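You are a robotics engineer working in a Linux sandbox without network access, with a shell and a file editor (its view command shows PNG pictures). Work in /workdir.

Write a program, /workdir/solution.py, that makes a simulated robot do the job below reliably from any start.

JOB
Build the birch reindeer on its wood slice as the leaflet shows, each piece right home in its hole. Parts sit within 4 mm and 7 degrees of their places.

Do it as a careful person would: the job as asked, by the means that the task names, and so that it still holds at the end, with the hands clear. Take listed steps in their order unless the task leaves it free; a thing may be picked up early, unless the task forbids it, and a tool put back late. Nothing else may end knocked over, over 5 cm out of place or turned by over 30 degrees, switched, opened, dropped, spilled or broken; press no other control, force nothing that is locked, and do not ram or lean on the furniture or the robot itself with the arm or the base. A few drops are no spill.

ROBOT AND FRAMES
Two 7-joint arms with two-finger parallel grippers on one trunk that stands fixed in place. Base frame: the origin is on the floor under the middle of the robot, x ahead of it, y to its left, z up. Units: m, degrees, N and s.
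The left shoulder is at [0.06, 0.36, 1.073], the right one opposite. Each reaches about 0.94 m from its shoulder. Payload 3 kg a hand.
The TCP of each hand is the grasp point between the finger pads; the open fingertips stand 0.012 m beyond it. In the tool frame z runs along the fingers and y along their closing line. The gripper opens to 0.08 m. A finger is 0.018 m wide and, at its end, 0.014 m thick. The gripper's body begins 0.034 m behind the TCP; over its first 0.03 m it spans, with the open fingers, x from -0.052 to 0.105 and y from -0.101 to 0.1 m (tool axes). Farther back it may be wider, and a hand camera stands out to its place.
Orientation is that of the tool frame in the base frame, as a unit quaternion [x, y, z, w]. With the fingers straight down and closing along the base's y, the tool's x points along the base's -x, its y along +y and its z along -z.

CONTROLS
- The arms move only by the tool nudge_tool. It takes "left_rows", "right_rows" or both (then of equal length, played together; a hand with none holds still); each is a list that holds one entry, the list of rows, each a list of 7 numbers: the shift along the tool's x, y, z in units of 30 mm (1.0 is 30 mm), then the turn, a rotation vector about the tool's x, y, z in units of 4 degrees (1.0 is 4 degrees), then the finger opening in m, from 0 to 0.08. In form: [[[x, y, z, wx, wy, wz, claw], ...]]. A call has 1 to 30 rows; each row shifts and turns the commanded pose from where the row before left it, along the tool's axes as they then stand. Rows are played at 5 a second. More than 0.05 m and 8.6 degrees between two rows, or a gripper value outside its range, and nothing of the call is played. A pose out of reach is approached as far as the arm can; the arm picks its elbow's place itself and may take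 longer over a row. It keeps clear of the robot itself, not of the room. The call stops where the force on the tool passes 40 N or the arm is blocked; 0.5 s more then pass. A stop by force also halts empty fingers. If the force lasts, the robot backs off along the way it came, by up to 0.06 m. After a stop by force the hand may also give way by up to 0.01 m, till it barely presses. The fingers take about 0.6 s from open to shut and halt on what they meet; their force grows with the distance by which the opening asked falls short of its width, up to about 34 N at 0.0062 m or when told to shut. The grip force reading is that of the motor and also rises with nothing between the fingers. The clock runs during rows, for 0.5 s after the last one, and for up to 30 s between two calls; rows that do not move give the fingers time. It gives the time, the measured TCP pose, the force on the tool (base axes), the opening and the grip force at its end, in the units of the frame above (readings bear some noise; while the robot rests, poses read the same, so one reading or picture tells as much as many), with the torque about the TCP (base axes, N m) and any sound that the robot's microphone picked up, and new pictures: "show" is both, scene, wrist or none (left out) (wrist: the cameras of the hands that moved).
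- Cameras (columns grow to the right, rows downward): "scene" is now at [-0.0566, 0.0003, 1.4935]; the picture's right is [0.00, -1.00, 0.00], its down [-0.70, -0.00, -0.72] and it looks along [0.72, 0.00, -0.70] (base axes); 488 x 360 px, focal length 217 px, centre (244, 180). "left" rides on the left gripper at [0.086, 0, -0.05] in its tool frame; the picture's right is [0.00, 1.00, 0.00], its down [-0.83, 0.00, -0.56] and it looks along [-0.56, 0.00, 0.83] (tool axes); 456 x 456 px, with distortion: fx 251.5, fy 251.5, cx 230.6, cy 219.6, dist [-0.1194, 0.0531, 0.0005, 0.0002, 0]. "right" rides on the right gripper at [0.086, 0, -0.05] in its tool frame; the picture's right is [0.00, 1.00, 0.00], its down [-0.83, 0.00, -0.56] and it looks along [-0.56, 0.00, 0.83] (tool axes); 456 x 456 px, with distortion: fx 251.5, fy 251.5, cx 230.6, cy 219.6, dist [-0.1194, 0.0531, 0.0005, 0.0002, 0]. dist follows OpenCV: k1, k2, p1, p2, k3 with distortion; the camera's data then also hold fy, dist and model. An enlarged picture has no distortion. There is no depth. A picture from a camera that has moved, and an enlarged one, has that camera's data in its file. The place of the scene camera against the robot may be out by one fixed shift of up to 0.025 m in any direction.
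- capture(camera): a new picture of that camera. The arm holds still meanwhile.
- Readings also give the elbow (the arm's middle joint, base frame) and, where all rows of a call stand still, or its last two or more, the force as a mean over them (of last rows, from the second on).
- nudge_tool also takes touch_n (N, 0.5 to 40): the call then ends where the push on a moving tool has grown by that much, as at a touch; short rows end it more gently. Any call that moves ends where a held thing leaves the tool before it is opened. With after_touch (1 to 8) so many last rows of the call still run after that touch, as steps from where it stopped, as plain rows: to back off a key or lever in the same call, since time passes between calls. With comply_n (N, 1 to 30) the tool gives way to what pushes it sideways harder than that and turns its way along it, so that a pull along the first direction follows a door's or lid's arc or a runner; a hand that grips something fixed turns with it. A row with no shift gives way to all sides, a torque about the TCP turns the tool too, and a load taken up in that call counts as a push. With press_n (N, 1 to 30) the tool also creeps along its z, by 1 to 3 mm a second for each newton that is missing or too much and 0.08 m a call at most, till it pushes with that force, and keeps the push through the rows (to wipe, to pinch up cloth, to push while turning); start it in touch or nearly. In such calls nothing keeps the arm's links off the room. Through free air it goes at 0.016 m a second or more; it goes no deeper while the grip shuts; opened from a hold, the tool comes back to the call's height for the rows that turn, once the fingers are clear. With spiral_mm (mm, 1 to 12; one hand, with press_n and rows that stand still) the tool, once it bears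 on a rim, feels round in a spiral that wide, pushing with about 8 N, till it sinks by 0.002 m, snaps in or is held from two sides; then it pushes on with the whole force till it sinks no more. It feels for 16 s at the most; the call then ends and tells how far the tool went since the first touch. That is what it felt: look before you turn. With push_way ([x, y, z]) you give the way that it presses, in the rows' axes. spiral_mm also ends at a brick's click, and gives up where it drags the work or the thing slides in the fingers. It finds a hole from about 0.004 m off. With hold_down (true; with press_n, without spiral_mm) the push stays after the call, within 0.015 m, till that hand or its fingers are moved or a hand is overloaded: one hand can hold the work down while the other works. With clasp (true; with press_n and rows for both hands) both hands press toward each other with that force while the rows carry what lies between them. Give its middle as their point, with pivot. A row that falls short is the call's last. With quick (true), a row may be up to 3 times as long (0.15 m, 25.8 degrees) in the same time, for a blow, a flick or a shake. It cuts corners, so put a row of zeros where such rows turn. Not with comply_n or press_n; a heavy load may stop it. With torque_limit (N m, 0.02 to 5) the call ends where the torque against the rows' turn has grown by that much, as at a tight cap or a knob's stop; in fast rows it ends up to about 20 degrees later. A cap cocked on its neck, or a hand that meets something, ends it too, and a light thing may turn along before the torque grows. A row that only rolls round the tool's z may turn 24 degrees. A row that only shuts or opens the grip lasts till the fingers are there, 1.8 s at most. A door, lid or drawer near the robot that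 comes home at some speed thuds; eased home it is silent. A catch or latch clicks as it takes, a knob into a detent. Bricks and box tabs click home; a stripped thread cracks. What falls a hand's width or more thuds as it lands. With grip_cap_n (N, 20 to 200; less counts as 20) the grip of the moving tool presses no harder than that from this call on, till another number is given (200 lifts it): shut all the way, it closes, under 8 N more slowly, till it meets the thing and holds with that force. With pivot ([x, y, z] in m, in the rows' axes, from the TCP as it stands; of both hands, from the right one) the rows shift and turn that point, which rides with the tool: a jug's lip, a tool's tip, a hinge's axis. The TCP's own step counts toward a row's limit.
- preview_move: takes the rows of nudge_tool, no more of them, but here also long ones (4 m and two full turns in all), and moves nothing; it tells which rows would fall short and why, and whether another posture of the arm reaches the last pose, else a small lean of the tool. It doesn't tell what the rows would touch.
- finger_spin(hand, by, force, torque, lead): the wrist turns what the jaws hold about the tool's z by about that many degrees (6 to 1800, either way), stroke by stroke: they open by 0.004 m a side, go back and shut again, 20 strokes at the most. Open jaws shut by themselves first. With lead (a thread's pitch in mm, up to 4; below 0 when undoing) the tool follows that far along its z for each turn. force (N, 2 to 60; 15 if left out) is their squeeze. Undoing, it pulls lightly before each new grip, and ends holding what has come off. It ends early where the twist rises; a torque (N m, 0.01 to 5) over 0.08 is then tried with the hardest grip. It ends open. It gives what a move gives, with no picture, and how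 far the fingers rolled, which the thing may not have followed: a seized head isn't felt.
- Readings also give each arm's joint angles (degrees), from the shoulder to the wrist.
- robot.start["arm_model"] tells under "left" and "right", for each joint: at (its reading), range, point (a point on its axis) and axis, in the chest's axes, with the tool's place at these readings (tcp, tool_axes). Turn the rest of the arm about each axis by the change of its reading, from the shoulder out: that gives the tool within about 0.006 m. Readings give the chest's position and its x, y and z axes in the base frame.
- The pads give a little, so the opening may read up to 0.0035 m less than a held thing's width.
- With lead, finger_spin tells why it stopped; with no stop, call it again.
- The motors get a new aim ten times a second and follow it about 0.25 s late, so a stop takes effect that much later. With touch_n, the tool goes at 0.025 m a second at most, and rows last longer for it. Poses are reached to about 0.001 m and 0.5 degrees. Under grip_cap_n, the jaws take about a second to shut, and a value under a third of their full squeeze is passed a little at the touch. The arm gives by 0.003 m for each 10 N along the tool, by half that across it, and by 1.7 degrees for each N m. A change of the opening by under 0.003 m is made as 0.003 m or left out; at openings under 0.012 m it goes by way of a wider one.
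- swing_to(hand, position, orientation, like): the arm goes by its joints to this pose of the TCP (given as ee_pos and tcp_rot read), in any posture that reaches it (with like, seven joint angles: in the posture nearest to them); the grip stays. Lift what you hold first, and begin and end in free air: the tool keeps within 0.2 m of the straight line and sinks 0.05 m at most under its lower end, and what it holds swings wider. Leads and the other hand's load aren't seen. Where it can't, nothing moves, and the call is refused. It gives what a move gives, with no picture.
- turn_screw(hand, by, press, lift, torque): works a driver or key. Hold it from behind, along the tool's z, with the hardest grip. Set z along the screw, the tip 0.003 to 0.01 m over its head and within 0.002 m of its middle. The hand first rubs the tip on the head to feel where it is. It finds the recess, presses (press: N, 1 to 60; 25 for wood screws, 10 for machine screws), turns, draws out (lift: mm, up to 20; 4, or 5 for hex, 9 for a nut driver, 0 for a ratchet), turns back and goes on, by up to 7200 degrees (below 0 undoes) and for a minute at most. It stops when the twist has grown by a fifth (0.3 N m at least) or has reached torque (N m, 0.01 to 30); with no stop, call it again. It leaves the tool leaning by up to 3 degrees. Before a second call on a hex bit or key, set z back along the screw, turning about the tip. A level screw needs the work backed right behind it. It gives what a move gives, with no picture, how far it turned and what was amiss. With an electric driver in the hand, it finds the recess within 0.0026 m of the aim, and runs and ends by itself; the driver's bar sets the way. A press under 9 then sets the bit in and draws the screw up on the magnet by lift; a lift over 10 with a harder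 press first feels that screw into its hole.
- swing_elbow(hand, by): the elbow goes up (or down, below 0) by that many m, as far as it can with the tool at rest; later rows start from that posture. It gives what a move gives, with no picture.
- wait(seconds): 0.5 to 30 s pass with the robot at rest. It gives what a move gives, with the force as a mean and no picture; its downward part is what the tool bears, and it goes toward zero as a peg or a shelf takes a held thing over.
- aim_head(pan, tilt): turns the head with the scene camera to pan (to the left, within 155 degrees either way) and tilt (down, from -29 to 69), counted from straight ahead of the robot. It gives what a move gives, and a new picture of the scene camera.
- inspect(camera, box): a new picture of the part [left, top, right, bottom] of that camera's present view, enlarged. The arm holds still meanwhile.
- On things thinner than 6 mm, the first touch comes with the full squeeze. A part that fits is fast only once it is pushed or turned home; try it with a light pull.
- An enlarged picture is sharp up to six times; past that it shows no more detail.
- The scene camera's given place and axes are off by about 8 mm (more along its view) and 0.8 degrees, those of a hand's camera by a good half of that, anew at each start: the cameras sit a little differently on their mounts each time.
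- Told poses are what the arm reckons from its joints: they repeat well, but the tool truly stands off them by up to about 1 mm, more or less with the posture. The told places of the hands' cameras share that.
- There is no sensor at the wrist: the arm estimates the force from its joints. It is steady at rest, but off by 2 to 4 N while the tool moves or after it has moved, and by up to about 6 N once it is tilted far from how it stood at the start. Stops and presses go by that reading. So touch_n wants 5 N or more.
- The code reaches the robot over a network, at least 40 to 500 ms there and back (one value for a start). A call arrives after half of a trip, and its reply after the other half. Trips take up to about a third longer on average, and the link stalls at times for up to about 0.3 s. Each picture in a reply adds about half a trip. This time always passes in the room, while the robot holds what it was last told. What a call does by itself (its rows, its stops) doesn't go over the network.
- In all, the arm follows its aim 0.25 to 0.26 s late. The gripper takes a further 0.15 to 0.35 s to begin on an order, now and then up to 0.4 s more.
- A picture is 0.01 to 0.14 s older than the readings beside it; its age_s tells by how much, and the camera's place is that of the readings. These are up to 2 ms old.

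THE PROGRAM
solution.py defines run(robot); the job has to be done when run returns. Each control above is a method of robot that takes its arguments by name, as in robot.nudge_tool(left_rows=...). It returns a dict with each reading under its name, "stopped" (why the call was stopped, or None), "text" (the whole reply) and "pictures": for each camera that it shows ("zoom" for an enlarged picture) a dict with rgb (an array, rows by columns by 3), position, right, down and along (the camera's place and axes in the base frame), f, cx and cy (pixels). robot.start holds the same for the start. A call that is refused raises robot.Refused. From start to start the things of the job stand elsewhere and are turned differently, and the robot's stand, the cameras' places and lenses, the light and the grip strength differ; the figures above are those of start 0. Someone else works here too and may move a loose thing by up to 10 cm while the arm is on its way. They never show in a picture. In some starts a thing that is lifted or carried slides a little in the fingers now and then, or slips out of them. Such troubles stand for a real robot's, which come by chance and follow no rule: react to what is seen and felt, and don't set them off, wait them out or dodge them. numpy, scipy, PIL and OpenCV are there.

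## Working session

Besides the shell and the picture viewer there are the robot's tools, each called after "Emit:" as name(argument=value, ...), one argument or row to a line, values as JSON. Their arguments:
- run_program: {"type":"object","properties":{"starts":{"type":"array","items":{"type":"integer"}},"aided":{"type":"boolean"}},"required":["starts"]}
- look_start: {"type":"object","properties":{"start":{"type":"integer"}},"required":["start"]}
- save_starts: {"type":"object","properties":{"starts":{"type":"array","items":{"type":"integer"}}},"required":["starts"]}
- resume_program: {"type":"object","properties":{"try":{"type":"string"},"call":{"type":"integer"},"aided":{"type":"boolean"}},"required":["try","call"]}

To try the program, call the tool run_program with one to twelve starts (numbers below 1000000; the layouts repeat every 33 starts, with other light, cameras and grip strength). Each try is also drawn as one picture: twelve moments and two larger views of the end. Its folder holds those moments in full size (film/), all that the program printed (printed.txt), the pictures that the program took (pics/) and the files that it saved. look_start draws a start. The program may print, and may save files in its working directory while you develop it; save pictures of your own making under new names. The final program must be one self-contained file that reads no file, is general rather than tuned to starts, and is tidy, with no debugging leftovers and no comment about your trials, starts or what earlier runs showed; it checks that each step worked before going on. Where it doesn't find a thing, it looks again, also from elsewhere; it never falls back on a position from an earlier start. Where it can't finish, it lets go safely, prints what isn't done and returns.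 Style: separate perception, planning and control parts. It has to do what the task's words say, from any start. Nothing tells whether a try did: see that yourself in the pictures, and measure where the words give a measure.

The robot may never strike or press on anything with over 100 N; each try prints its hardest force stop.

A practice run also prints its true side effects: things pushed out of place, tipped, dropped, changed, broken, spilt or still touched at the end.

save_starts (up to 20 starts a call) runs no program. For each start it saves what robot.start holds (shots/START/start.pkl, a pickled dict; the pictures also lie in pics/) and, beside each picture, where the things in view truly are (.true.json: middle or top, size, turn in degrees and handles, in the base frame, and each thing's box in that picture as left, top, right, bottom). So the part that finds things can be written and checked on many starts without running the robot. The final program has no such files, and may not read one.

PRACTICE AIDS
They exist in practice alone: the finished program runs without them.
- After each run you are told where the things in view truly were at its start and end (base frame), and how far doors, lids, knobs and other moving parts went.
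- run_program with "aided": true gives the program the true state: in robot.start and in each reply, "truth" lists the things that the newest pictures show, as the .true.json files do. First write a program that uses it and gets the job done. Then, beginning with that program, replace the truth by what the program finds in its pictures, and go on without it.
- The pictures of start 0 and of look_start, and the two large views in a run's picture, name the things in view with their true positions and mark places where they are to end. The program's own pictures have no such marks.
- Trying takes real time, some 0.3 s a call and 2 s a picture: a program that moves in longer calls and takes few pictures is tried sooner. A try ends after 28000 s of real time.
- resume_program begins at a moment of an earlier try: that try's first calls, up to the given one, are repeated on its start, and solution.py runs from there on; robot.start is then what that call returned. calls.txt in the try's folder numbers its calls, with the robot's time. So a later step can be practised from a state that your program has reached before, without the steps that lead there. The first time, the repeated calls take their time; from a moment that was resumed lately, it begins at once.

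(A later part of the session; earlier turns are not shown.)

```bash
cd /workdir && cat src/40_planning.py
```

```text
# ======================================================================================
# Planning
# ======================================================================================

APPROACH = 60 * MM          # a hand comes to a part, and leaves it, straight along its fingers from this far
SHORT_OF_HOME = 1.0 * MM    # how far above its place a part is let go
ARM_RADIUS = 0.06
ARM_MARGIN = 0.015          # its shape and its posture are known less well than the hand's
EASY_RANGE = np.radians([(-90, -99, -50, 42, -180, -20, -180), (80, 99, 50, 180, 180, 180, 180)])      # elbow up and out
LONGEST_SWING = np.array([35, 35, 35, 45, 70, 50, 110])     # of each joint at one go
ATTITUDES = np.array([turn(apply(turn(Z, towards), X), lean) @ turn(Z, spin) @ DOWN
                      for lean in range(0, 81, 20) for towards in range(0, 360 if lean else 1, 30)
                      for spin in range(0, 360, 30)])


class Arm:
    """Kinematics of one arm, from the robot's own description of it. Joint angles are in radians here."""

    def __init__(self, model, chest):
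        self.zero = np.radians(model["at"])
        self.limits = np.radians(model["range"]).T
        self.points = apply(chest, model["point"])
        self.axes = unit(np.array(model["axis"]) @ chest[:3, :3].T)
        self.tool = chest @ frame(Rotation.from_matrix(np.array(model["tool_axes"]).T).as_matrix(), model["tcp"])
        self.shoulder = self.points[0]

    def forward(self, q):
        """Tool poses, joint points and joint axes for rows of joint angles."""
        poses = np.tile(np.eye(4), (len(q), 1, 1))
        rotation, position = poses[:, :3, :3].copy(), np.zeros((len(q), 3))
        points, axes = np.zeros((2, len(q), 7, 3))
        for j, (point, axis) in enumerate(zip(self.points, self.axes)):
            points[:, j], axes[:, j] = rotation @ point + position, rotation @ axis
            angle, k = (q[:, j] - self.zero[j])[:, None, None], np.cross(np.eye(3), axis)
            rotation = rotation @ (np.eye(3) + np.sin(angle) * k + (1 - np.cos(angle)) * (k @ k))
            position = points[:, j] - rotation @ point
        poses[:, :3, :3], poses[:, :3, 3] = rotation, position
        return poses @ self.tool, points, axes

    def solve(self, goals, seed=None):
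        """Elbow-up joint angles for tool poses, and how strained each posture is: inf where there is none."""
        goals = np.asarray(goals)
        reach = goals[:, :3, 3] - 0.207 * goals[:, :3, 2] - self.shoulder
        q = np.tile(np.radians([0, 30, 0, 95, 0, 55, -45]), (len(goals), 1))
        q[:, 0] = np.arctan2(reach[:, 1], reach[:, 0]) * np.sign(self.axes[0, 2])
        q = q if seed is None else np.broadcast_to(seed, q.shape).copy()
        low, high = np.clip(EASY_RANGE, *self.limits)
        low[6], high[6] = -np.inf, np.inf
        miss, busy = np.ones(len(goals)), np.flatnonzero(np.linalg.norm(reach, axis=1) < 0.81)
        for k in range(30):
            if len(busy):
                step, miss[busy] = self.improve(goals[busy], q[busy], 0.5 if k < 8 else 0.0)
                q[busy] = np.clip(q[busy] + step, low, high)
                busy = busy[(miss[busy] > 0.2 * MM) | (k < 8)]
        middle = self.limits[:, 6].mean()
        q[:, 6] = (q[:, 6] - middle + np.pi) % (2 * np.pi) - np.pi + middle
        _, _, _, elbow, roll, bend, spin = np.degrees(q).T
        spare = np.degrees(self.limits[1, 6] - middle) - np.abs(spin - np.degrees(middle))
        strain = (2 * ramp(elbow, 70, 42) ** 2 + 2 * ramp(elbow, 140, 170) + 0.5 * (roll / 90) ** 2
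                  + ramp(bend, 20, -20) ** 2 * 1.5 + 2 * ramp(spare, 45, 12) ** 2)
        return q, np.where((miss < 1 * MM) & (spare > 12) & (np.abs(roll) < 150), strain, np.inf)

    def improve(self, goals, q, ease):
        """A step towards the goals that also eases the rolls of upper arm and forearm, and the miss before it."""
        poses, points, axes = self.forward(q)
        turning = Rotation.from_matrix(goals[:, :3, :3] @ poses[:, :3, :3].transpose(0, 2, 1)).as_rotvec()
        error = np.concatenate([goals[:, :3, 3] - poses[:, :3, 3], 0.2 * turning], 1)
        slopes = np.concatenate([np.cross(axes, poses[:, None, :3, 3] - points), 0.2 * axes], 2)
        drift = -ease * q * [0, 0, 1, 0, 0.15, 0, 0]
        wanted = error[..., None] - slopes.transpose(0, 2, 1) @ drift[..., None]
        step = drift + (slopes @ np.linalg.solve(slopes.transpose(0, 2, 1) @ slopes + 1e-4 * np.eye(6), wanted))[..., 0]
        return step / np.maximum(1, np.abs(step).max(1, keepdims=True) / 0.5), np.linalg.norm(error, axis=1)

    def spines(self, q):
        """For rows of joint angles, points along the middle of forearm and wrist, and of the bulge on their inner side."""
        poses, points, axes = self.forward(q)
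        elbow, wrist, hand = points[:, 3], points[:, 4], points[:, 6]
        forearm = [wrist + f * (elbow - wrist) for f in np.linspace(0, 1, 7)]
        bulge = [point - 0.065 * np.sign(self.shoulder[1]) * axes[:, 5] for point in forearm[:3]]
        return np.stack(forearm + bulge + [(wrist + hand) / 2, hand - 0.03 * poses[:, :3, 2]], 1)


@dataclass(eq=False)
class Hand:
    """What is known of one hand at present."""
    name: str
    arm: Arm
    lens: tuple                     # its camera's focal length, centre and picture width
    mount: np.ndarray
    tool: np.ndarray = None
    joints: np.ndarray = None
    opening: float = FULLY_OPEN
    load: Thing = None              # what it holds, in the tool frame
    origin: Thing = None            # how that stood before it was taken up

    @property
    def held(self):
        return self.load.at(self.tool)

    @property
    def grip(self):
        return Grip(inverse(self.load.pose), round(self.opening + 2 * MM, 3))

    @property
    def load_leeway(self):
        rolled = self.load.kind in PINS and self.origin.pose[2, 2] < 0.9
        return (ROLLED_LEEWAY if rolled else LOAD_LEEWAY).about(self.tool)

    @property
    def hulls(self):
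        return gripper_hulls(round(self.opening, 3)) + ([Hull(self.load.solids, 8 * MM)] if self.load else [])

    def solids(self, tool):
        return [s.at(tool) for s in finger_solids(self.opening) + PALM + CAMERA_HOUSING[:1]]

    def surface(self, tool, joints):
        """Points all over the hand, its load and the forearm."""
        shell = ball(ARM_RADIUS / MM).surface(35 * MM)
        return np.concatenate([apply(tool, hull.points) for hull in self.hulls]
                              + [shell + point for point in self.arm.spines(joints[None])[0]])

    def outlook(self, tool):
        """The view that its camera would have, without a picture."""
        focal, centre, width = self.lens
        return View(np.empty((width, width, 0)), focal, centre, tool, self.mount, self.solids(tool)[:-1])


@dataclass
class World:
    """What is known of the table at present."""
    left: Hand
    right: Hand
    table: float = TABLE_GUESS
    extent: np.ndarray = None                       # the corners of the stretch that the kit lay on at first
    slice: Thing = None
    built: dict = field(default_factory=dict)       # the things in their seats
    loose: list = field(default_factory=list)
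    clutter: np.ndarray = field(default_factory=lambda: np.zeros((0, 3)))
    foreign: np.ndarray = field(default_factory=lambda: np.zeros((0, 3)))      # clutter known not to be of the kit
    refuted: list = field(default_factory=list)     # things that a close look did not find where a wide one had
    shunned: list = field(default_factory=list)     # tool poses at which something went wrong

    @property
    def hands(self):
        return self.left, self.right

    def other(self, hand):
        return self.right if hand is self.left else self.left

    @property
    def reindeer(self):
        return ([self.slice] if self.slice else []) + list(self.built.values())

    def things(self, without=()):
        return [t for t in self.reindeer + self.loose if t not in without]

    def on_table(self, points):
        return bool(((points[:, :2] > self.extent[0] - 5 * MM) & (points[:, :2] < self.extent[1] + 5 * MM)).all())

    def blockers(self, without=()):
        """All that may stand in a camera's way, but for the hands."""
        top = box((0, -2000, -50), (2000, 2000, 0)).at(shift(z=self.table))
        return [top] + [s for t in self.things(without) for s in t.solids]

    def riding_on(self, thing):
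        """A built thing, and all that moves with it."""
        if thing.kind is HEAD:
            return [thing] + [t for seat, t in self.built.items() if seat.parent is HEAD]
        return [thing] + [t for t in self.reindeer if t is not thing and thing.kind in (SLICE, BODY)]

    def bears(self, seat):
        """Whether what carries a seat is there."""
        return all(any(t.kind is kind for t in self.reindeer) for kind in (seat.parent, *seat.guides) if kind is not seat.kind)

    def move_together(self, things, pose):
        """Moves things as one, so that the first has this pose."""
        change = pose @ inverse(things[0].pose)
        for thing in things:
            thing.pose = change @ thing.pose

    def place_of(self, seat):
        parent = next(t for t in self.reindeer if t.kind is seat.parent)
        return Thing(seat.kind, parent.pose @ seat.pose)

    def settled_in(self, seat):
        """Where a part is expected once it has been let go in its seat."""
        return Thing(seat.kind, self.place_of(seat).pose @ seat.sag)

    def guides(self, seat):
        return [t for t in self.reindeer if t.kind in seat.guides]


class Space:
    """The room that the hands have to move in."""

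    def __init__(self, world, without=(), extra=()):
        self.table, self.shunned = world.table, world.shunned
        self.points = np.concatenate([world.clutter, *[t.points for t in world.things(without)], *extra])
        self.tree = cKDTree(self.points)

    def room(self, hulls, tool, spine, enough):
        """How clear a hand and its forearm are of the table, and of all else."""
        lowest = min((hull.points @ tool[2, :3]).min() for hull in hulls) + tool[2, 3]
        berth = ARM_RADIUS + ARM_MARGIN
        arm = self.tree.query(spine, distance_upper_bound=berth + enough)[0].min() - berth
        return (min(lowest, spine[:, 2].min() - ARM_RADIUS) - self.table,
                min(arm, room_around(hulls, (self.points - tool[:3, 3]) @ tool[:3, :3], enough)))

    def around(self, point):
        """The same, for hands that stay close to a point; quicker to ask."""
        part = copy.copy(self)
        part.points = self.points[np.linalg.norm(self.points - point, axis=1) < 0.3]
        return part


def space_of(world, hand, without=()):
    """The room that one hand has while the other stays where it is."""
    other = world.other(hand)
    return Space(world, without, [other.surface(other.tool, other.joints)])


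def tightness(room, ample):
    return 4 * max(0.0, 1 - room / ample) ** 3 if room > 0.7 * MM else np.inf


# ---------- routes ----------

def raised(hand, tool, joints, level):
    """The tool lifted till all that it carries is above a level, and drawn in if the arm needs that."""
    lowest = min(apply(tool, hull.points)[:, 2].min() for hull in hand.hulls)
    inward = unit((hand.arm.shoulder - tool[:3, 3]) * (1, 1, 0))
    poses = [moved(tool, max(0.0, level - lowest) * Z + pull * inward) for pull in (0, 0.02, 0.05, 0.09)]
    q, strain = hand.arm.solve(poses, joints)
    first = np.argmax(np.isfinite(strain))
    return poses[first], q[first]


@dataclass
class Route:
    """Tool poses on the way up, tool poses with their joint angles across, and tool poses on the way down."""
    up: list
    across: list
    down: list


def steps_aside(tool):
    """Offsets by which a hand may get out from under something before it rises; the first is none."""
    level = [apply(turn(Z, heading(-tool[:3, 2]) + angle), X) for angle in (0, 60, -60, 120, -120, 180)]
    return [0 * Z] + [length * way for length in (0.05, 0.1) for way in (-tool[:3, 2], *level)]


def polyline(corners, stride):
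    return [pose for a, b in zip(corners, corners[1:]) if gap(a, b)[0] > 0.1 * MM for pose in line(a, b, stride)]


def plan_route(world, hand, goal, floor):
    """The way of a hand to a goal, as low over a floor as there is room."""
    arm, hulls, space, stride = hand.arm, hand.hulls, space_of(world, hand), (25 if hand.load else 42) * MM
    (goal_joints,), (strain,) = arm.solve([goal])
    if not np.isfinite(strain):
        raise NoRoute(f"the {hand.name} hand cannot reach where it has to go")

    def rooms(poses, q):
        return (min(space.room(hulls, pose, spine, 30 * MM)) for pose, spine in zip(poses, arm.spines(q)))

    def ascent(end, joints, offsets, level, needed):
        """The corners of a way from an end of the route up to a level, and the joint angles there. Offsets
        that lead to no free way are struck off, as they would not for a higher level either."""
        needed = min(needed, next(rooms([end], joints[None])) - 1 * MM)
        while offsets:
            foot = moved(end, offsets[0])
            top, top_joints = raised(hand, foot, joints, level)
            poses = polyline([end, foot, top], 15 * MM) + [top]
            q, strain = arm.solve(poses, joints)
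            if (np.isfinite(strain).all() or not offsets[0].any()) and all(room >= needed for room in rooms(poses, q)):
                return [end, foot, top], top_joints
            del offsets[0]
        return None, None

    levels = ([0.0] if gap(hand.tool, goal)[0] < 0.1 else []) + list(world.table + np.arange(floor, 0.42, 0.04))
    for wide, narrow in ((25 * MM, 8 * MM), (10 * MM, 2 * MM)):
        exits, entries = steps_aside(hand.tool), steps_aside(goal)
        for level in levels:
            (up, qa), (down, qb) = (ascent(hand.tool, hand.joints, exits, level, narrow),
                                    ascent(goal, goal_joints, entries, level, narrow))
            if not (up and down):
                break
            swings = int((np.degrees(np.abs(qb - qa)) / LONGEST_SWING).max()) + 1
            q = np.linspace(qa, qb, 14 * swings + 1)
            poses = arm.forward(q)[0]
            if all(room >= wide for room in rooms(poses, q)):
                across = list(zip([*poses[14:-1:14], down[-1]], q[14::14]))
                return Route(polyline(up, stride), across, polyline(down[::-1], stride))
    raise NoRoute(f"there is no free way for the {hand.name} hand")


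# ---------- where to take and to put a part ----------

@dataclass
class Stand:
    """A tool pose for one grip on a part at a given place."""
    cost: float
    tool: np.ndarray = None


def plan_stands(space, hand, part, grips, seated=False):
    """For each grip, the best tool pose to take a loose part, or to let a part go in its seat."""
    kind, arm, space = part.kind, hand.arm, space.around(part.position)
    way = part.pose[:3, 2] if seated else Z
< truncated lines 312-363 >

    def cheapest(onward):
        """The best transfer, given for each hand what it costs to go on from each grip."""
        totals = {hand: costs(picks[hand]) + dislike + onward[hand] for hand in world.hands}
        hand = min(totals, key=lambda h: totals[h].min())
        k = totals[hand].argmin()
        return k, Transfer(totals[hand][k], hand, grips[k], picks[hand][k].tool)

    _, best = cheapest(puts)
    if best.cost > 6 and not kind.spins:
        onward, choices = puts, []
        for _ in range(2):
            options = {hand: 5 + passing_costs(kind) + dislike + onward[world.other(hand)] for hand in world.hands}
            onward = {hand: options[hand].min(1) for hand in world.hands}
            choices.insert(0, {hand: options[hand].argmin(1) for hand in world.hands})
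            k, transfer = cheapest(onward)
            giver = transfer.hand
            for choice in choices:
                k, giver = choice[giver][k], world.other(giver)
                transfer.passes.append(grips[k])
            best = min(best, transfer, key=lambda t: t.cost)
    if best.cost > 8 and kind is not ANTLER:
        for spot in (spot for rest in kind.firm_rests for spot in free_spots(world, space, kind, rest)[:8]):
            there = {hand: costs(plan_stands(space, hand, spot, grips)) for hand in world.hands}
            rest = min((there[hand] + dislike + puts[hand]).min() for hand in world.hands)
            _, transfer = cheapest({hand: 4 + there[hand] + rest for hand in world.hands})
            transfer.stopover = spot.pose
            best = min(best, transfer, key=lambda t: t.cost)
    return best


def plan_rescue(world, part):
    """A way to get a part out of a tight spot: any hold on it, and a roomy place to lay it as it lies now.
    Failing that, a log may be pushed."""
    space, best = Space(world, [part]), Transfer(np.inf)
    grips = rough_grips(part) + (usable_grips(part.kind) if part.kind in LOGS else [])
    spots = free_spots(world, space, part.kind, frame(part.pose[:3, :3]))[:8]
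    for hand in world.hands if grips else ():
        picks = plan_stands(space, hand, part, grips)
        for k in np.argsort(costs(picks) + [grip.cost for grip in grips])[:4]:
            for spot in spots:
                cost = 15 + picks[k].cost + grips[k].cost + plan_stands(space, hand, spot, [grips[k]])[0].cost
                if cost < best.cost:
                    best = Transfer(cost, hand, grips[k], picks[k].tool, stopover=spot.pose)
    return min(best, plan_push(world, part), key=lambda t: t.cost) if best.cost > 25 and part.kind in LOGS else best


def plan_push(world, part):
    """A way to push a log that no hand can take, along the table to where one can."""
    space, grips, best = Space(world, [part]), usable_grips(part.kind), Transfer(np.inf)
    for way in (sign * unit(axis * (1, 1, 0)) for axis in part.pose[:3, :3].T if abs(axis[2]) < 0.3 for sign in (1, -1)):
        pushers = pushing_grips(part, way)
        starts = {hand: plan_stands(space, hand, part, pushers) for hand in world.hands}
        for distance in np.arange(20, 81, 12) * MM:
            there = part.at(shift(*distance * way))
            if not world.on_table(there.points) or space.tree.query(there.points)[0].min() < 5 * MM:
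                break
            totals = {hand: costs(starts[hand]) + costs(plan_stands(space, hand, there, pushers)) for hand in world.hands}
            hand = min(totals, key=lambda h: totals[h].min())
            k, cost = totals[hand].argmin(), 20 + totals[hand].min()
            if cost < best.cost:
                cost += min((costs(plan_stands(space, h, there, grips)) + [g.cost for g in grips]).min() for h in world.hands)
            if cost < best.cost:
                best = Transfer(cost, hand, pushers[k], starts[hand][k].tool, push=distance * way)
    return best


def plan_fetch(world, seat):
    """The loose part that is easiest to bring to a seat, and how."""
    plans = [(part, plan_transfer(world, part, world.place_of(seat))) for part in world.loose if part.kind is seat.kind]
    if all(transfer.cost > 25 for _, transfer in plans):
        plans += [(part, plan_rescue(world, part)) for part, _ in plans]
    return min(plans, key=lambda plan: plan[1].cost, default=(None, Transfer(np.inf)))


def plan_facing(world):
    """The slice's holes let the reindeer face either way. Gives the slice's pose for the way that is easier
    to build, and the parts that will be hemmed in when their turn comes."""
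    def forecast(pose):
        trial, effort, hemmed_in = replace(world, slice=Thing(SLICE, pose), built={}, loose=list(world.loose)), 0.0, []
        for seat in SEATS:
            if seat.kind is not LEG:
                plans = [(plan_transfer(trial, t, trial.place_of(seat)).cost, t) for t in trial.loose if t.kind is seat.kind]
                cost, part = min(plans, key=lambda plan: plan[0], default=(0.0, None))
                trial.loose = [t for t in trial.loose if t is not part and t.kind is not LEG]
                effort += min(cost, 50)
                hemmed_in += [part] if cost > 25 and seat.kind is not ANTLER else []
            trial.built[seat] = trial.place_of(seat)
        return effort, pose, hemmed_in

    return min(forecast(world.slice.pose), forecast(world.slice.pose @ turn(Z, 180)), key=lambda f: f[0])[1:]


def plan_put_down(world, hand):
    """The pose in which a hand can leave what it holds: back where it was, at rest on a free spot of the table,
    or else just over one, as it lies in the fingers."""
    kind, space = hand.load.kind, space_of(world, hand)
    hand_low = min(apply(DOWN, hull.points)[:, 2].min() for hull in hand.hulls)
    over = shift(z=apply(DOWN, hand.load.points)[:, 2].min() - hand_low + SKIM)
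    resting = (spot for rest in kind.firm_rests for spot in free_spots(world, space, kind, rest))
    as_held = (spot.at(over) for yaw in (0, 90, 180, 270)
               for spot in free_spots(world, space, kind, frame((turn(Z, yaw) @ DOWN @ hand.load.pose)[:3, :3])))
    for spot in itertools.chain([] if kind in PINS else [hand.origin], resting, as_held):
        if plan_stands(space, hand, spot, [hand.grip])[0].cost < 6:
            return spot.pose
    raise Trouble(f"there is no place to put the {kind.name} down")


def free_spots(world, space, kind, rest):
    """Places on the table where a part can be put down, roomy ones within easy reach of both arms first."""
    rest = moved(rest, -apply(rest, kind.points)[:, 2].min() * Z)
    marks, spots = spread(kind.points, 60), []
    for x, y in itertools.product(*(np.arange(low + 0.015, high, 0.02) for low, high in world.extent.T)):
        for yaw in range(0, 360 if abs(rest[2, 2]) < 0.99 or not kind.spins else 1, 45):
            pose = shift(x, y, world.table) @ turn(Z, yaw) @ rest
            room = space.tree.query(apply(pose, marks), distance_upper_bound=45 * MM)[0].min()
            if room > 15 * MM and world.on_table(apply(pose, marks)):
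                spots.append((np.hypot(x - 0.55, y) - 6 * min(room, 45 * MM), pose))
    chosen = []
    for _, pose in sorted(spots, key=lambda s: s[0]):
        if len(chosen) < 24 and all(gap(pose, c.pose)[0] > 0.05 or gap(pose, c.pose)[1] > 60 for c in chosen):
            chosen.append(Thing(kind, pose))
    return chosen


def plan_meeting(world, giver, grip):
    """A pose for the giving hand in free air, at which the other can take its load by a grip."""
    taker, space = world.other(giver), Space(world)
    relative = giver.load.pose @ grip.pose
    places = [shift(x, y, world.table + z) for x in (0.5, 0.6) for y in (-0.08, 0.08) for z in (0.22, 0.32)]
    tools = np.concatenate([place @ ATTITUDES for place in places])
    tools = tools[(tools @ relative)[:, 2, 2] < 0.2]
    (q, strain), (their_q, their_strain) = giver.arm.solve(tools), taker.arm.solve(tools @ relative)
    strain = strain + their_strain + 3 * (tools[:, 2, 3] - world.table)
    for k in np.argsort(strain)[:np.isfinite(strain).sum()]:
        own, theirs = giver.arm.spines(q[[k]])[0], taker.arm.spines(their_q[[k]])[0]
        apart = np.linalg.norm(own[:, None] - theirs, axis=-1).min()
        if (apart > 3 * ARM_RADIUS and min(space.room(giver.hulls, tools[k], own, 0.05)) > 0.04
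                and min(space.room(taker.hulls, tools[k] @ relative, theirs, 0.05)) > 0.04):
            return tools[k]
    raise Trouble(f"the hands cannot meet to pass the {giver.load.kind.name}")


# ---------- where to look from ----------

def plan_outlooks(world, hand, target, distances, room, spins=1, lowest=10):
    """Free tool poses from which a hand's camera looks at a point, with their costs: the easiest for each
    direction of view, so many degrees above the level at least, and each of so many ranges of the camera's roll."""
    sights = [CAMERA_MOUNT[:3, 3] + d * apply(turn(Y, -angle), Z) for d in distances for angle in (12, 30, 48)]
    tools = np.concatenate([shift(*target) @ ATTITUDES @ shift(*-sight) for sight in sights])
    tools = tools[tools[:, 2, 3] > world.table + 0.11]
    q, cost = hand.arm.solve(tools)
    outward = (tools @ CAMERA_MOUNT)[:, :3, 3] - target
    distance = np.linalg.norm(outward, axis=1)
    cost += 5 * distance + 0.7 * (1 + tools[:, 2, 2])
    slope, bearing = np.arcsin(outward[:, 2] / distance), np.arctan2(outward[:, 1], outward[:, 0])
    roll = np.arctan2(tools[:, 1, 0], tools[:, 0, 0]) % (2 * np.pi)
    bins = np.c_[slope // 0.35, bearing * np.cos(slope // 0.35 * 0.35) // 0.45, roll * spins // (2 * np.pi)]
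    space, hulls, found, tries = space_of(world, hand), hand.hulls, {}, collections.Counter()
    for k in np.argsort(cost)[:np.isfinite(cost).sum()]:
        key = tuple(bins[k])
        if key not in found and tries[key] < 5 and slope[k] > np.radians(lowest):
            tries[key] += 1
            if min(space.room(hulls, tools[k], hand.arm.spines(q[[k]])[0], room)) >= room:
                found[key] = Stand(cost[k], tools[k])
    return list(found.values())


def survey_stations(world, hand):
    """Tool poses from which a hand's camera looks down on its half of the table, from near and from far."""
    stations = {"left": [(0.60, 0.44, 0, 12), (0.60, 0.24, 0, 12), (0.80, 0.44, -150, 16), (0.80, 0.24, 180, 16),
                         (0.80, 0.05, 180, 22)],
                "right": [(0.60, -0.33, 0, 12), (0.60, -0.14, 0, 12), (0.59, 0.04, 0, 8), (0.80, -0.14, 180, 16),
                          (0.80, -0.33, 150, 16)]}
    return [shift(x, y, world.table + 0.39) @ turn(Z, yaw) @ turn(Y, lean) @ DOWN @ shift(*-CAMERA_MOUNT[:3, 3])
            for x, y, yaw, lean in stations[hand.name]]


def parking(world, hand):
    return shift(0.5, 1.4 * hand.arm.shoulder[1], world.table + 0.32) @ DOWN


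def is_parked(world, hand):
    return gap(hand.tool, parking(world, hand))[0] < 0.02


def varied(stands, count):
    """So many tool poses, easy ones, that are turned as differently as can be."""
    chosen = [min(stands, key=lambda s: s.cost).tool] if stands else []
    while len(chosen) < min(count, len(stands)):
        chosen.append(max(stands, key=lambda s: min(gap(s.tool, c)[1] for c in chosen) - 12 * s.cost).tool)
    return chosen


def plan_review(world, hand):
    """Two tool poses from which a hand's camera sees the reindeer's parts best between them."""
    middle, parts = joined(world.reindeer).points.mean(0), world.reindeer[-7:]
    middle[2] = (world.table + max(t.points[:, 2].max() for t in parts)) / 2
    stands = plan_outlooks(world, hand, middle, (0.3, 0.36), 50 * MM, lowest=25)
    chosen = []

    def doubt(stand):
        views = [hand.outlook(s.tool) for s in chosen + [stand]]
        return 0.3 * stand.cost + np.mean([uncertainty([EdgeFinder(v, world.blockers([t])) for v in views], t,
                                                       STANDING_LEEWAY if t.kind is SLICE else SEATED_LEEWAY.about(t.pose),
                                                       t.position) for t in parts]) / (0.2 * MM)

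    while len(chosen) < min(2, len(stands)):
        chosen.append(min((s for s in stands if not any(s is c for c in chosen)), key=doubt))
    return [stand.tool for stand in chosen]


def plan_side_looks(world, hand, tool):
    """Roomy tool poses beside and above one that waits over a part, the lowest first."""
    poses = [moved(tool @ shift(y=side * (40 + rise / 2) * MM), rise * MM * Z) for rise in (30, 70, 120) for side in (1, -1)]
    space, hulls, (q, strain) = space_of(world, hand), hand.hulls, hand.arm.solve(poses)
    return [pose for pose, spine, cost in zip(poses, hand.arm.spines(q), strain)
            if np.isfinite(cost) and min(space.room(hulls, pose, spine, 20 * MM)) >= 20 * MM]


def plan_peek(world, hand, seat, gate):
    """A tool pose a little before the gate of a seat, from which its own camera sees best where the seat is."""
    place, guides = world.place_of(seat), world.guides(seat)
    way, guide, blockers = place.pose[:3, 2], joined(guides), world.blockers(guides)
    sideways = gate[:3, 1]
    offsets = [back * MM * way + side * MM * sideways + ahead * MM * np.cross(way, sideways) for back in (14, 30)
               for side, ahead in ((0, 0), (25, 0), (-25, 0), (55, 0), (-55, 0), (0, 25), (0, -25))]
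    space, hulls, best = space_of(world, hand), hand.hulls, Stand(np.inf, moved(gate, offsets[0]))
    q, strain = hand.arm.solve([moved(gate, offset) for offset in offsets])
    for offset, spine, cost in zip(offsets, hand.arm.spines(q), strain):
        tool, over = moved(gate, offset), moved(gate, (offset @ way) * way)
        room = min(min(space.room(hulls, pose, spine, 12 * MM)) for pose in line(over, tool, 10 * MM))
        finder = EdgeFinder(hand.outlook(tool), blockers + hand.load.at(tool).solids)
        doubt = uncertainty([finder], guide, GUIDE_LEEWAY, place.mouth)
        cost = 0.3 * cost + tightness(room - 2 * MM, 10 * MM) + doubt / (0.2 * MM) + np.linalg.norm(offset) / (40 * MM)
        if cost < best.cost:
            best = Stand(cost, tool)
    return best.tool


def plan_witness(world, holder, guides):
    """Poses from which the other hand's camera adds to what the holder sees of its load, the best first."""
    witness, held, guide = world.other(holder), holder.held, joined(guides)
    own = EdgeFinder(holder.outlook(holder.tool), world.blockers())
    in_the_way, stands = holder.solids(holder.tool), plan_outlooks(world, witness, held.tip, (0.2, 0.27, 0.36), 60 * MM)
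    for stand in stands:
        view = witness.outlook(stand.tool)
        view.focal, view.centre = view.framing(held.tip, 60 * MM)
        doubt = uncertainty([own, EdgeFinder(view, world.blockers() + in_the_way)], held, holder.load_leeway, held.tip)
        finder = EdgeFinder(view, world.blockers(guides) + in_the_way + held.solids)
        stand.cost = 0.4 * stand.cost + (doubt + 0.25 * uncertainty([finder], guide, ARMS_LEEWAY, held.tip)) / (0.15 * MM)
    return [stand.tool for stand in sorted(stands, key=lambda s: s.cost)]
```

```bash
cd /workdir && cat src/50_control.py; sed -n 1,260p src/60_job.py
```

```text
# ======================================================================================
# Control
# ======================================================================================

class Rig:
    """Moves the hands and takes their pictures, and keeps what is known of them up to date."""

    def __init__(self, robot):
        self.robot, start = robot, robot.start
        chest = frame(np.array(start["chest axes"]).T, start["chest position"])
        self.hands = []
        for name in ("left", "right"):
            picture = start["pictures"][name]
            lens = picture["f"], np.array([picture["cx"], picture["cy"]]), len(picture["rgb"])
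            self.hands.append(Hand(name, Arm(start["arm_model"][name], chest), lens, CAMERA_MOUNT))
        self.note(start)
        self.aim = {hand: hand.tool for hand in self.hands}         # the commanded poses
        self.claw = {hand: FULLY_OPEN for hand in self.hands}       # the commanded openings

    def note(self, reply):
        for hand in self.hands:
            hand.tool = frame(Rotation.from_quat(reply[f"{hand.name}_tcp_rot"]).as_matrix(), reply[f"{hand.name}_ee_pos"])
            hand.joints = np.radians(reply[f"{hand.name}_joint angles"])
            hand.opening = max(0.0, reply[f"{hand.name}_width"])

    def order(self, hand, goal, control, /, **arguments):
        """Has one of the robot's controls take a hand to a goal. Any stop is a Trouble, and so is a lost load."""
        try:
            reply = control(**arguments)
        except self.robot.Refused as reason:
            raise Refusal(f"a move of the {hand.name} hand was refused: {reason}") from None
        self.note(reply)
        short = "out of reach" in reply["text"]
        self.aim[hand] = hand.tool if short or reply["stopped"] else goal
        if hand.load and hand.opening < 2 * MM:
            name, hand.load = hand.load.kind.name, None
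            raise Trouble(f"the {name} is no longer in the {hand.name} hand")
        if reply["stopped"]:
            raise Trouble(f"the {hand.name} hand was stopped: {reply['stopped']}")
        if short:
            raise NoRoute(f"the {hand.name} hand fell short of its goal")

    def play(self, hand, poses, rest=0, **options):
        """Leads a hand through poses and lets it rest for so many rows."""
        poses = list(poses) + list(poses[-1:]) * rest
        for first in range(0, len(poses), 30):
            path = [self.aim[hand]] + poses[first:first + 30]
            steps = [difference(a, b) for a, b in zip(path, path[1:])]
            rows = [[*(step[:3] / 0.03).tolist(), *(np.degrees(step[3:]) / 4).tolist(), float(self.claw[hand])]
                    for step in steps]
            self.order(hand, path[-1], self.robot.nudge_tool, **{f"{hand.name}_rows": [rows]}, **options)

    def follow(self, hand, route):
        """Goes along a route. It crosses by the joints, so that the forearm is where the plan has left room for it."""
        self.play(hand, route.up)
        for pose, joints in route.across:
            self.order(hand, pose, self.robot.swing_to, hand=hand.name, position=pose[:3, 3].tolist(),
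                       orientation=Rotation.from_matrix(pose[:3, :3]).as_quat().tolist(), like=np.degrees(joints).tolist())
            planned, actual = hand.arm.spines(np.array([joints, hand.joints]))
            if np.linalg.norm(planned - actual, axis=1).max() > 40 * MM:
                raise NoRoute(f"the {hand.name} arm does not take the planned posture")
        self.play(hand, route.down or [self.aim[hand]], rest=3)

    def glide(self, hand, goal, stride, rest=0, **options):
        self.play(hand, line(self.aim[hand], goal, stride, 4.0), rest, **options)

    def push(self, hand, offset, stride, rest=0):
        self.glide(hand, moved(self.aim[hand], offset), stride, rest)

    def home_in(self, hand, goal, point, way, halts, **options):
        """Comes to a goal along a way, with halts at these distances before it. At each it takes out what
        friction in the joints leaves of an error, as judged at a point that rides with the tool. Gives the miss."""
        bias, lever = np.zeros(3), apply(inverse(goal), point)
        for halt in (*halts, 0.0):
            target = moved(goal, -halt * way)
            self.glide(hand, moved(target, bias), 5 * MM, **options)
            miss = apply(target, lever) - apply(hand.tool, lever)
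            bias = np.clip(bias + 0.75 * miss, -3 * MM, 3 * MM)
        return np.linalg.norm(miss)

    def set_fingers(self, hand, opening):
        if abs(self.claw[hand] - opening) > 0.1 * MM or opening > hand.opening + 2 * MM:
            self.claw[hand] = opening
            self.play(hand, [self.aim[hand]])

    def picture(self, hand, box):
        zoom = self.robot.inspect(camera=hand.name, box=[int(side) for side in box])["pictures"]["zoom"]
        solids = hand.solids(hand.tool)[:-1] + [s for h in self.hands if h is not hand for s in h.solids(h.tool)]
        return View(zoom["rgb"].astype(np.float32), zoom["f"], np.array([zoom["cx"], zoom["cy"]]) - 0.5,
                    hand.tool, hand.mount, solids)

    def wide_picture(self, hand):
        """All that a hand's camera sees beyond the fingers."""
        _, (middle, _), width = hand.lens
        side = 3 * width // 4
        return self.picture(hand, [middle - side // 2, 0, middle - side // 2 + side, side])

    def close_up(self, hand, points, margin):
        """An enlarged picture of these points and a margin around them."""
        focal, _, width = hand.lens
        pixels, depth = hand.outlook(hand.tool).project(points)
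        low, high = np.clip([pixels.min(0), pixels.max(0)], 0, width)
        side = int(np.clip((high - low).max() + 2 * margin * focal / np.median(depth), width / 6 + 1, width))
        corner = np.clip((low + high - side) / 2, 0, width - side).astype(int)
        return self.picture(hand, [*corner, *(corner + side)])


# ======================================================================================
# The job
# ======================================================================================

GATE = 2 * MM               # how far before its hole a part is lined up
LEAST_SUPPORT = 0.42        # below this a sighting is not believed


class Builder:
    """Carries out the leaflet's steps, checks each, and starts over from what it sees when one goes wrong."""

    def __init__(self, robot):
        self.rig = Rig(robot)
        self.world = World(*self.rig.hands)
        self.prepared = self.approved = False

    @property
    def open_seats(self):
        return [seat for seat in SEATS if seat not in self.world.built]

    @property
    def holder(self):
        return next((hand for hand in self.world.hands if hand.load), None)

    def work(self):
        setbacks = collections.Counter()
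        while not self.approved and sum(setbacks.values()) < 36 and max(setbacks.values(), default=0) < 12:
            try:
                if not self.prepared:
                    self.prepare()
                elif setbacks:
                    self.take_stock(setbacks[len(self.world.built)])
                if not (self.world.built or self.holder):
                    self.lay_out()
                while self.open_seats:
                    self.add(self.open_seats[0])
                self.approve()
            except Trouble as trouble:
                print(f"Setback: {trouble}.")
                setbacks[len(self.world.built)] += 1

    def wind_up(self):
        """Lets go safely, draws the hands back and tells how things stand."""
        for hand in self.world.hands:
            try:
                if hand.load:
                    self.put_down(hand)
                self.park(hand)
            except Trouble as trouble:
                print(f"Not done: clearing the {hand.name} hand, as {trouble}.")
        if self.approved:
            print("The reindeer is built, and every piece was seen in its place.")
        else:
            print("Not done:", ", ".join(seat.kind.name for seat in self.open_seats) or "the final check")

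    # ---------- moving about ----------

    def travel(self, hand, goal, floor=0.11):
        """Goes to a goal, and higher up if the robot refuses the way."""
        for rise in (0, 0.08):
            with contextlib.suppress(Refusal):
                return self.rig.follow(hand, self.clear_way(hand, goal, floor + rise))
        return self.rig.follow(hand, self.clear_way(hand, goal, 0.3))

    def clear_way(self, hand, goal, floor):
        """A route to a goal. The other hand makes way if it has to and is empty."""
        world, other = self.world, self.world.other(hand)
        try:
            return plan_route(world, hand, goal, floor)
        except NoRoute:
            if other.load or is_parked(world, other):
                raise
        self.rig.follow(other, plan_route(world, other, parking(world, other), floor))
        return plan_route(world, hand, goal, floor)

    def visit(self, hand, goals, floor=0.11):
        """Goes to those of the goals in turn to which there is a free way, and yields at each."""
        for goal in goals:
            with contextlib.suppress(NoRoute):
                self.travel(hand, goal, floor)
                yield hand

    @contextlib.contextmanager
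    def trying(self, tool):
        """Notes a tool pose as one to be avoided, if what is done with it goes wrong."""
        try:
            yield
        except Trouble:
            self.world.shunned.append(tool)
            raise

    def park(self, hand, floor=0.11):
        if not hand.load:
            if not is_parked(self.world, hand):
                self.travel(hand, parking(self.world, hand), floor)
            self.rig.set_fingers(hand, FULLY_OPEN)

    def take(self, hand, tool, grip):
        """Comes in along the fingers and shuts them on a part; backs out again if that does not feel right."""
        before = tool @ shift(z=-APPROACH)
        self.rig.glide(hand, before, 8 * MM)
        try:
            if self.rig.home_in(hand, tool, tool[:3, 3], tool[:3, 2], (8 * MM, 3 * MM), touch_n=12) > 2.2 * MM:
                raise Trouble(f"something keeps the {hand.name} hand from its goal")
            self.rig.set_fingers(hand, 0.0)
            if not max(0.0 if grip.rough else grip.width - 5 * MM, 2 * MM) < hand.opening < grip.width + 2 * MM:
                raise Trouble(f"the fingers shut to {hand.opening / MM:.1f} mm, not to {grip.width / MM:.0f} mm")
        except Trouble:
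            self.rig.set_fingers(hand, grip.opening)
            self.rig.glide(hand, before, 8 * MM)
            raise

    def let_go(self, hand, opening):
        hand.load = None
        self.rig.set_fingers(hand, opening)
        if hand.opening < opening - 3 * MM:
            self.rig.play(hand, [self.rig.aim[hand]], rest=4)
        self.rig.glide(hand, self.rig.aim[hand] @ shift(z=-APPROACH), 8 * MM, rest=3)

    # ---------- finding things ----------

    def prepare(self):
        """Finds the slice, tunes both cameras on it, and finds all else."""
        world = self.world
        views = self.look_over_table()
        survey = Survey([view for _, view in views], world.table)
        found = survey.find({SLICE: 1}, [], world.foreign)
        if not found:
            raise Trouble("the wood slice is not to be seen")
        world.slice, world.clutter = found[0], survey.clutter(found)
        poses = [self.tune_camera(hand) for hand in world.hands]
        world.slice.pose = twisted(poses[0], difference(*poses) / 2)
        world.table = world.slice.position[2] - SLICE.rests[0][2, 3]
        self.find_parts([replace(view, mount=hand.mount) for hand, view in views])
        footprints = np.concatenate([t.points[:, :2] for t in world.things() if t.kind is not ANTLER])
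        world.extent = np.array([footprints.min(0), footprints.max(0)])
        self.prepared = True

    def look_over_table(self):
        views, floor = [], TALLEST + 0.02
        for hand in self.world.hands:
            self.park(self.world.other(hand), floor)
            self.rig.set_fingers(hand, FULLY_OPEN)
            for _ in self.visit(hand, survey_stations(self.world, hand), floor):
                views.append((hand, self.rig.wide_picture(hand)))
        return views

    def tune_camera(self, hand):
        """Learns how a camera sits on its hand from views of the slice, and gives the slice's pose."""
        world = self.world
        self.park(world.other(hand))
        tools = varied(plan_outlooks(world, hand, world.slice.position, (0.18, 0.24), 45 * MM, 6), 6)
        views = [self.rig.close_up(hand, world.slice.points, 15 * MM) for _ in self.visit(hand, tools)]
        pose = world.slice.pose
        for leeway in (UNTUNED_LEEWAY, ARMS_LEEWAY):
            sightings = {view: measure([EdgeFinder(view, [])], SLICE, pose, leeway) for view in views}
            sightings = {view: sighting for view, sighting in sightings.items() if sighting.support > LEAST_SUPPORT}
            if len(sightings) < 4:
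                raise Trouble(f"the {hand.name} camera shows the slice too seldom")
            mount, pose, misfit = calibrate(list(sightings), list(sightings.values()))
            views = [replace(view, mount=mount) for view in views]
        if misfit > 0.8 * MM:
            raise Trouble(f"the {hand.name} camera's views of the slice disagree by {misfit / MM:.1f} mm")
        hand.mount = mount
        return pose

    def find_parts(self, views):
        world, survey = self.world, Survey(views, self.world.table)
        wanted = {kind: kind.count - sum(t.kind is kind for t in world.reindeer) for kind in KINDS}
        world.loose = survey.find(wanted, world.reindeer, world.foreign, world.refuted)
        world.clutter = survey.clutter(world.things())
        if not len(world.foreign) and len(world.loose) == sum(wanted.values()):
            world.foreign = world.clutter

    def take_stock(self, failures):
        """After a setback: finds out anew where the reindeer is, what is on it, and where the loose parts are."""
        world = self.world
        if self.holder and failures < 3:
            self.back_away(self.holder)
            self.mend(self.find_reindeer(world.other(self.holder)), 6)
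            return
        if self.holder:
            self.park(world.other(self.holder))
            self.put_down(self.holder)
        views = [view for _, view in self.look_over_table()]
        faults = self.find_reindeer(world.hands[failures % 2], views)
        self.find_parts(views)
        self.mend(faults, 6)

    def back_away(self, hand):
        """Takes a loaded hand up and towards its shoulder, out of the other camera's way."""
        inward = unit((hand.arm.shoulder - self.world.slice.position) * (1, 1, 0))
        spot = self.world.slice.position + 0.16 * inward + 0.2 * Z
        self.travel(hand, frame(hand.tool[:3, :3], spot))

    def find_reindeer(self, hand, wide_views=()):
        world = self.world
        self.park(world.other(hand))
        self.rig.set_fingers(hand, FULLY_OPEN)
        if not wide_views:
            tools = varied(plan_outlooks(world, hand, world.slice.position, (0.4,), 80 * MM, lowest=50), 3)
            wide_views = [self.rig.wide_picture(hand) for _ in self.visit(hand, tools, 0.2)]
        for found in Survey(wide_views, world.table).find({SLICE: 1}, [], world.foreign):
            offset = (found.position - world.slice.position) * (1, 1, 0)
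            if np.linalg.norm(offset) > 8 * MM:
                world.move_together(world.reindeer, moved(world.slice.pose, offset))
        return self.review(hand)

    def review(self, hand):
        """Looks at the reindeer from two sides and brings the list of its parts up to date. Gives their faults."""
        world, views, faults = self.world, self.look_at_reindeer(hand), {}
        for seat in self.open_seats:
            seen = self.sight(seat, world.settled_in(seat), views)
            if seen.samples < 40 or seen.support < 0.55:
                break
            world.built[seat] = Thing(seat.kind, seen.pose)
            print(f"The {seat.kind.name} is in its hole after all.")
        hidden_neck = any(seat.kind is HEAD for seat in world.built)
        for seat in [seat for seat in SEATS if seat in world.built and not (seat.kind is NECK and hidden_neck)]:
            faults[seat] = self.check(seat, views) if world.bears(seat) else None
            if faults[seat] is None:
                print(f"The {seat.kind.name} is no longer in its place.")
                del world.built[seat], faults[seat]
        return faults

    def look_at_reindeer(self, hand):
        """Finds where the reindeer stands as a whole, and gives views of it that agree with that."""
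        world, views = self.world, []
        for _ in self.visit(hand, plan_review(world, hand)):
            firm = [t for t in world.reindeer if t.kind in (SLICE, LEG, BODY)]
            shown = world.reindeer + [world.place_of(seat) for seat in self.open_seats[:1]]
            view = self.rig.close_up(hand, np.concatenate([t.points for t in shown]), 20 * MM)
            finder = EdgeFinder(view, world.blockers(firm) + (self.holder.held.solids if self.holder else []))
            base = joined(firm)
            seen = (measure([finder], base.kind, base.pose, GUIDE_LEEWAY) if views
                    else measure_turned([finder], base.kind, base.pose, GUIDE_LEEWAY, base.pose))
            if seen.support > 0.35:
                if not views:
                    world.move_together(world.reindeer, seen.pose)
                views.append(replace(view, tool=world.slice.pose @ inverse(seen.pose) @ view.tool))
        if not views:
            raise Trouble("the slice and what stands on it are not to be seen where they were")
        return views

    def sight(self, seat, part, views):
        """Measures a part that is thought to be in its seat. The head may have turned on its neck."""
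        if seat.kind is HEAD:
            finders = [EdgeFinder(view, self.world.blockers(self.world.riding_on(part))) for view in views]
            return measure_turned(finders, HEAD, part.pose, WOBBLE_LEEWAY.about(part.pose), frame(None, part.tip))
        finders = [EdgeFinder(view, self.world.blockers([part])) for view in views]
        return measure(finders, seat.kind, part.pose, SEATED_LEEWAY.about(part.pose))

    def check(self, seat, views):
        """How far a part stands out of its hole and is turned in it; None if it is not there."""
        world = self.world
        part, place = world.built[seat], world.place_of(seat)
        seen = self.sight(seat, part, views)
        if seen.samples < 25:
```

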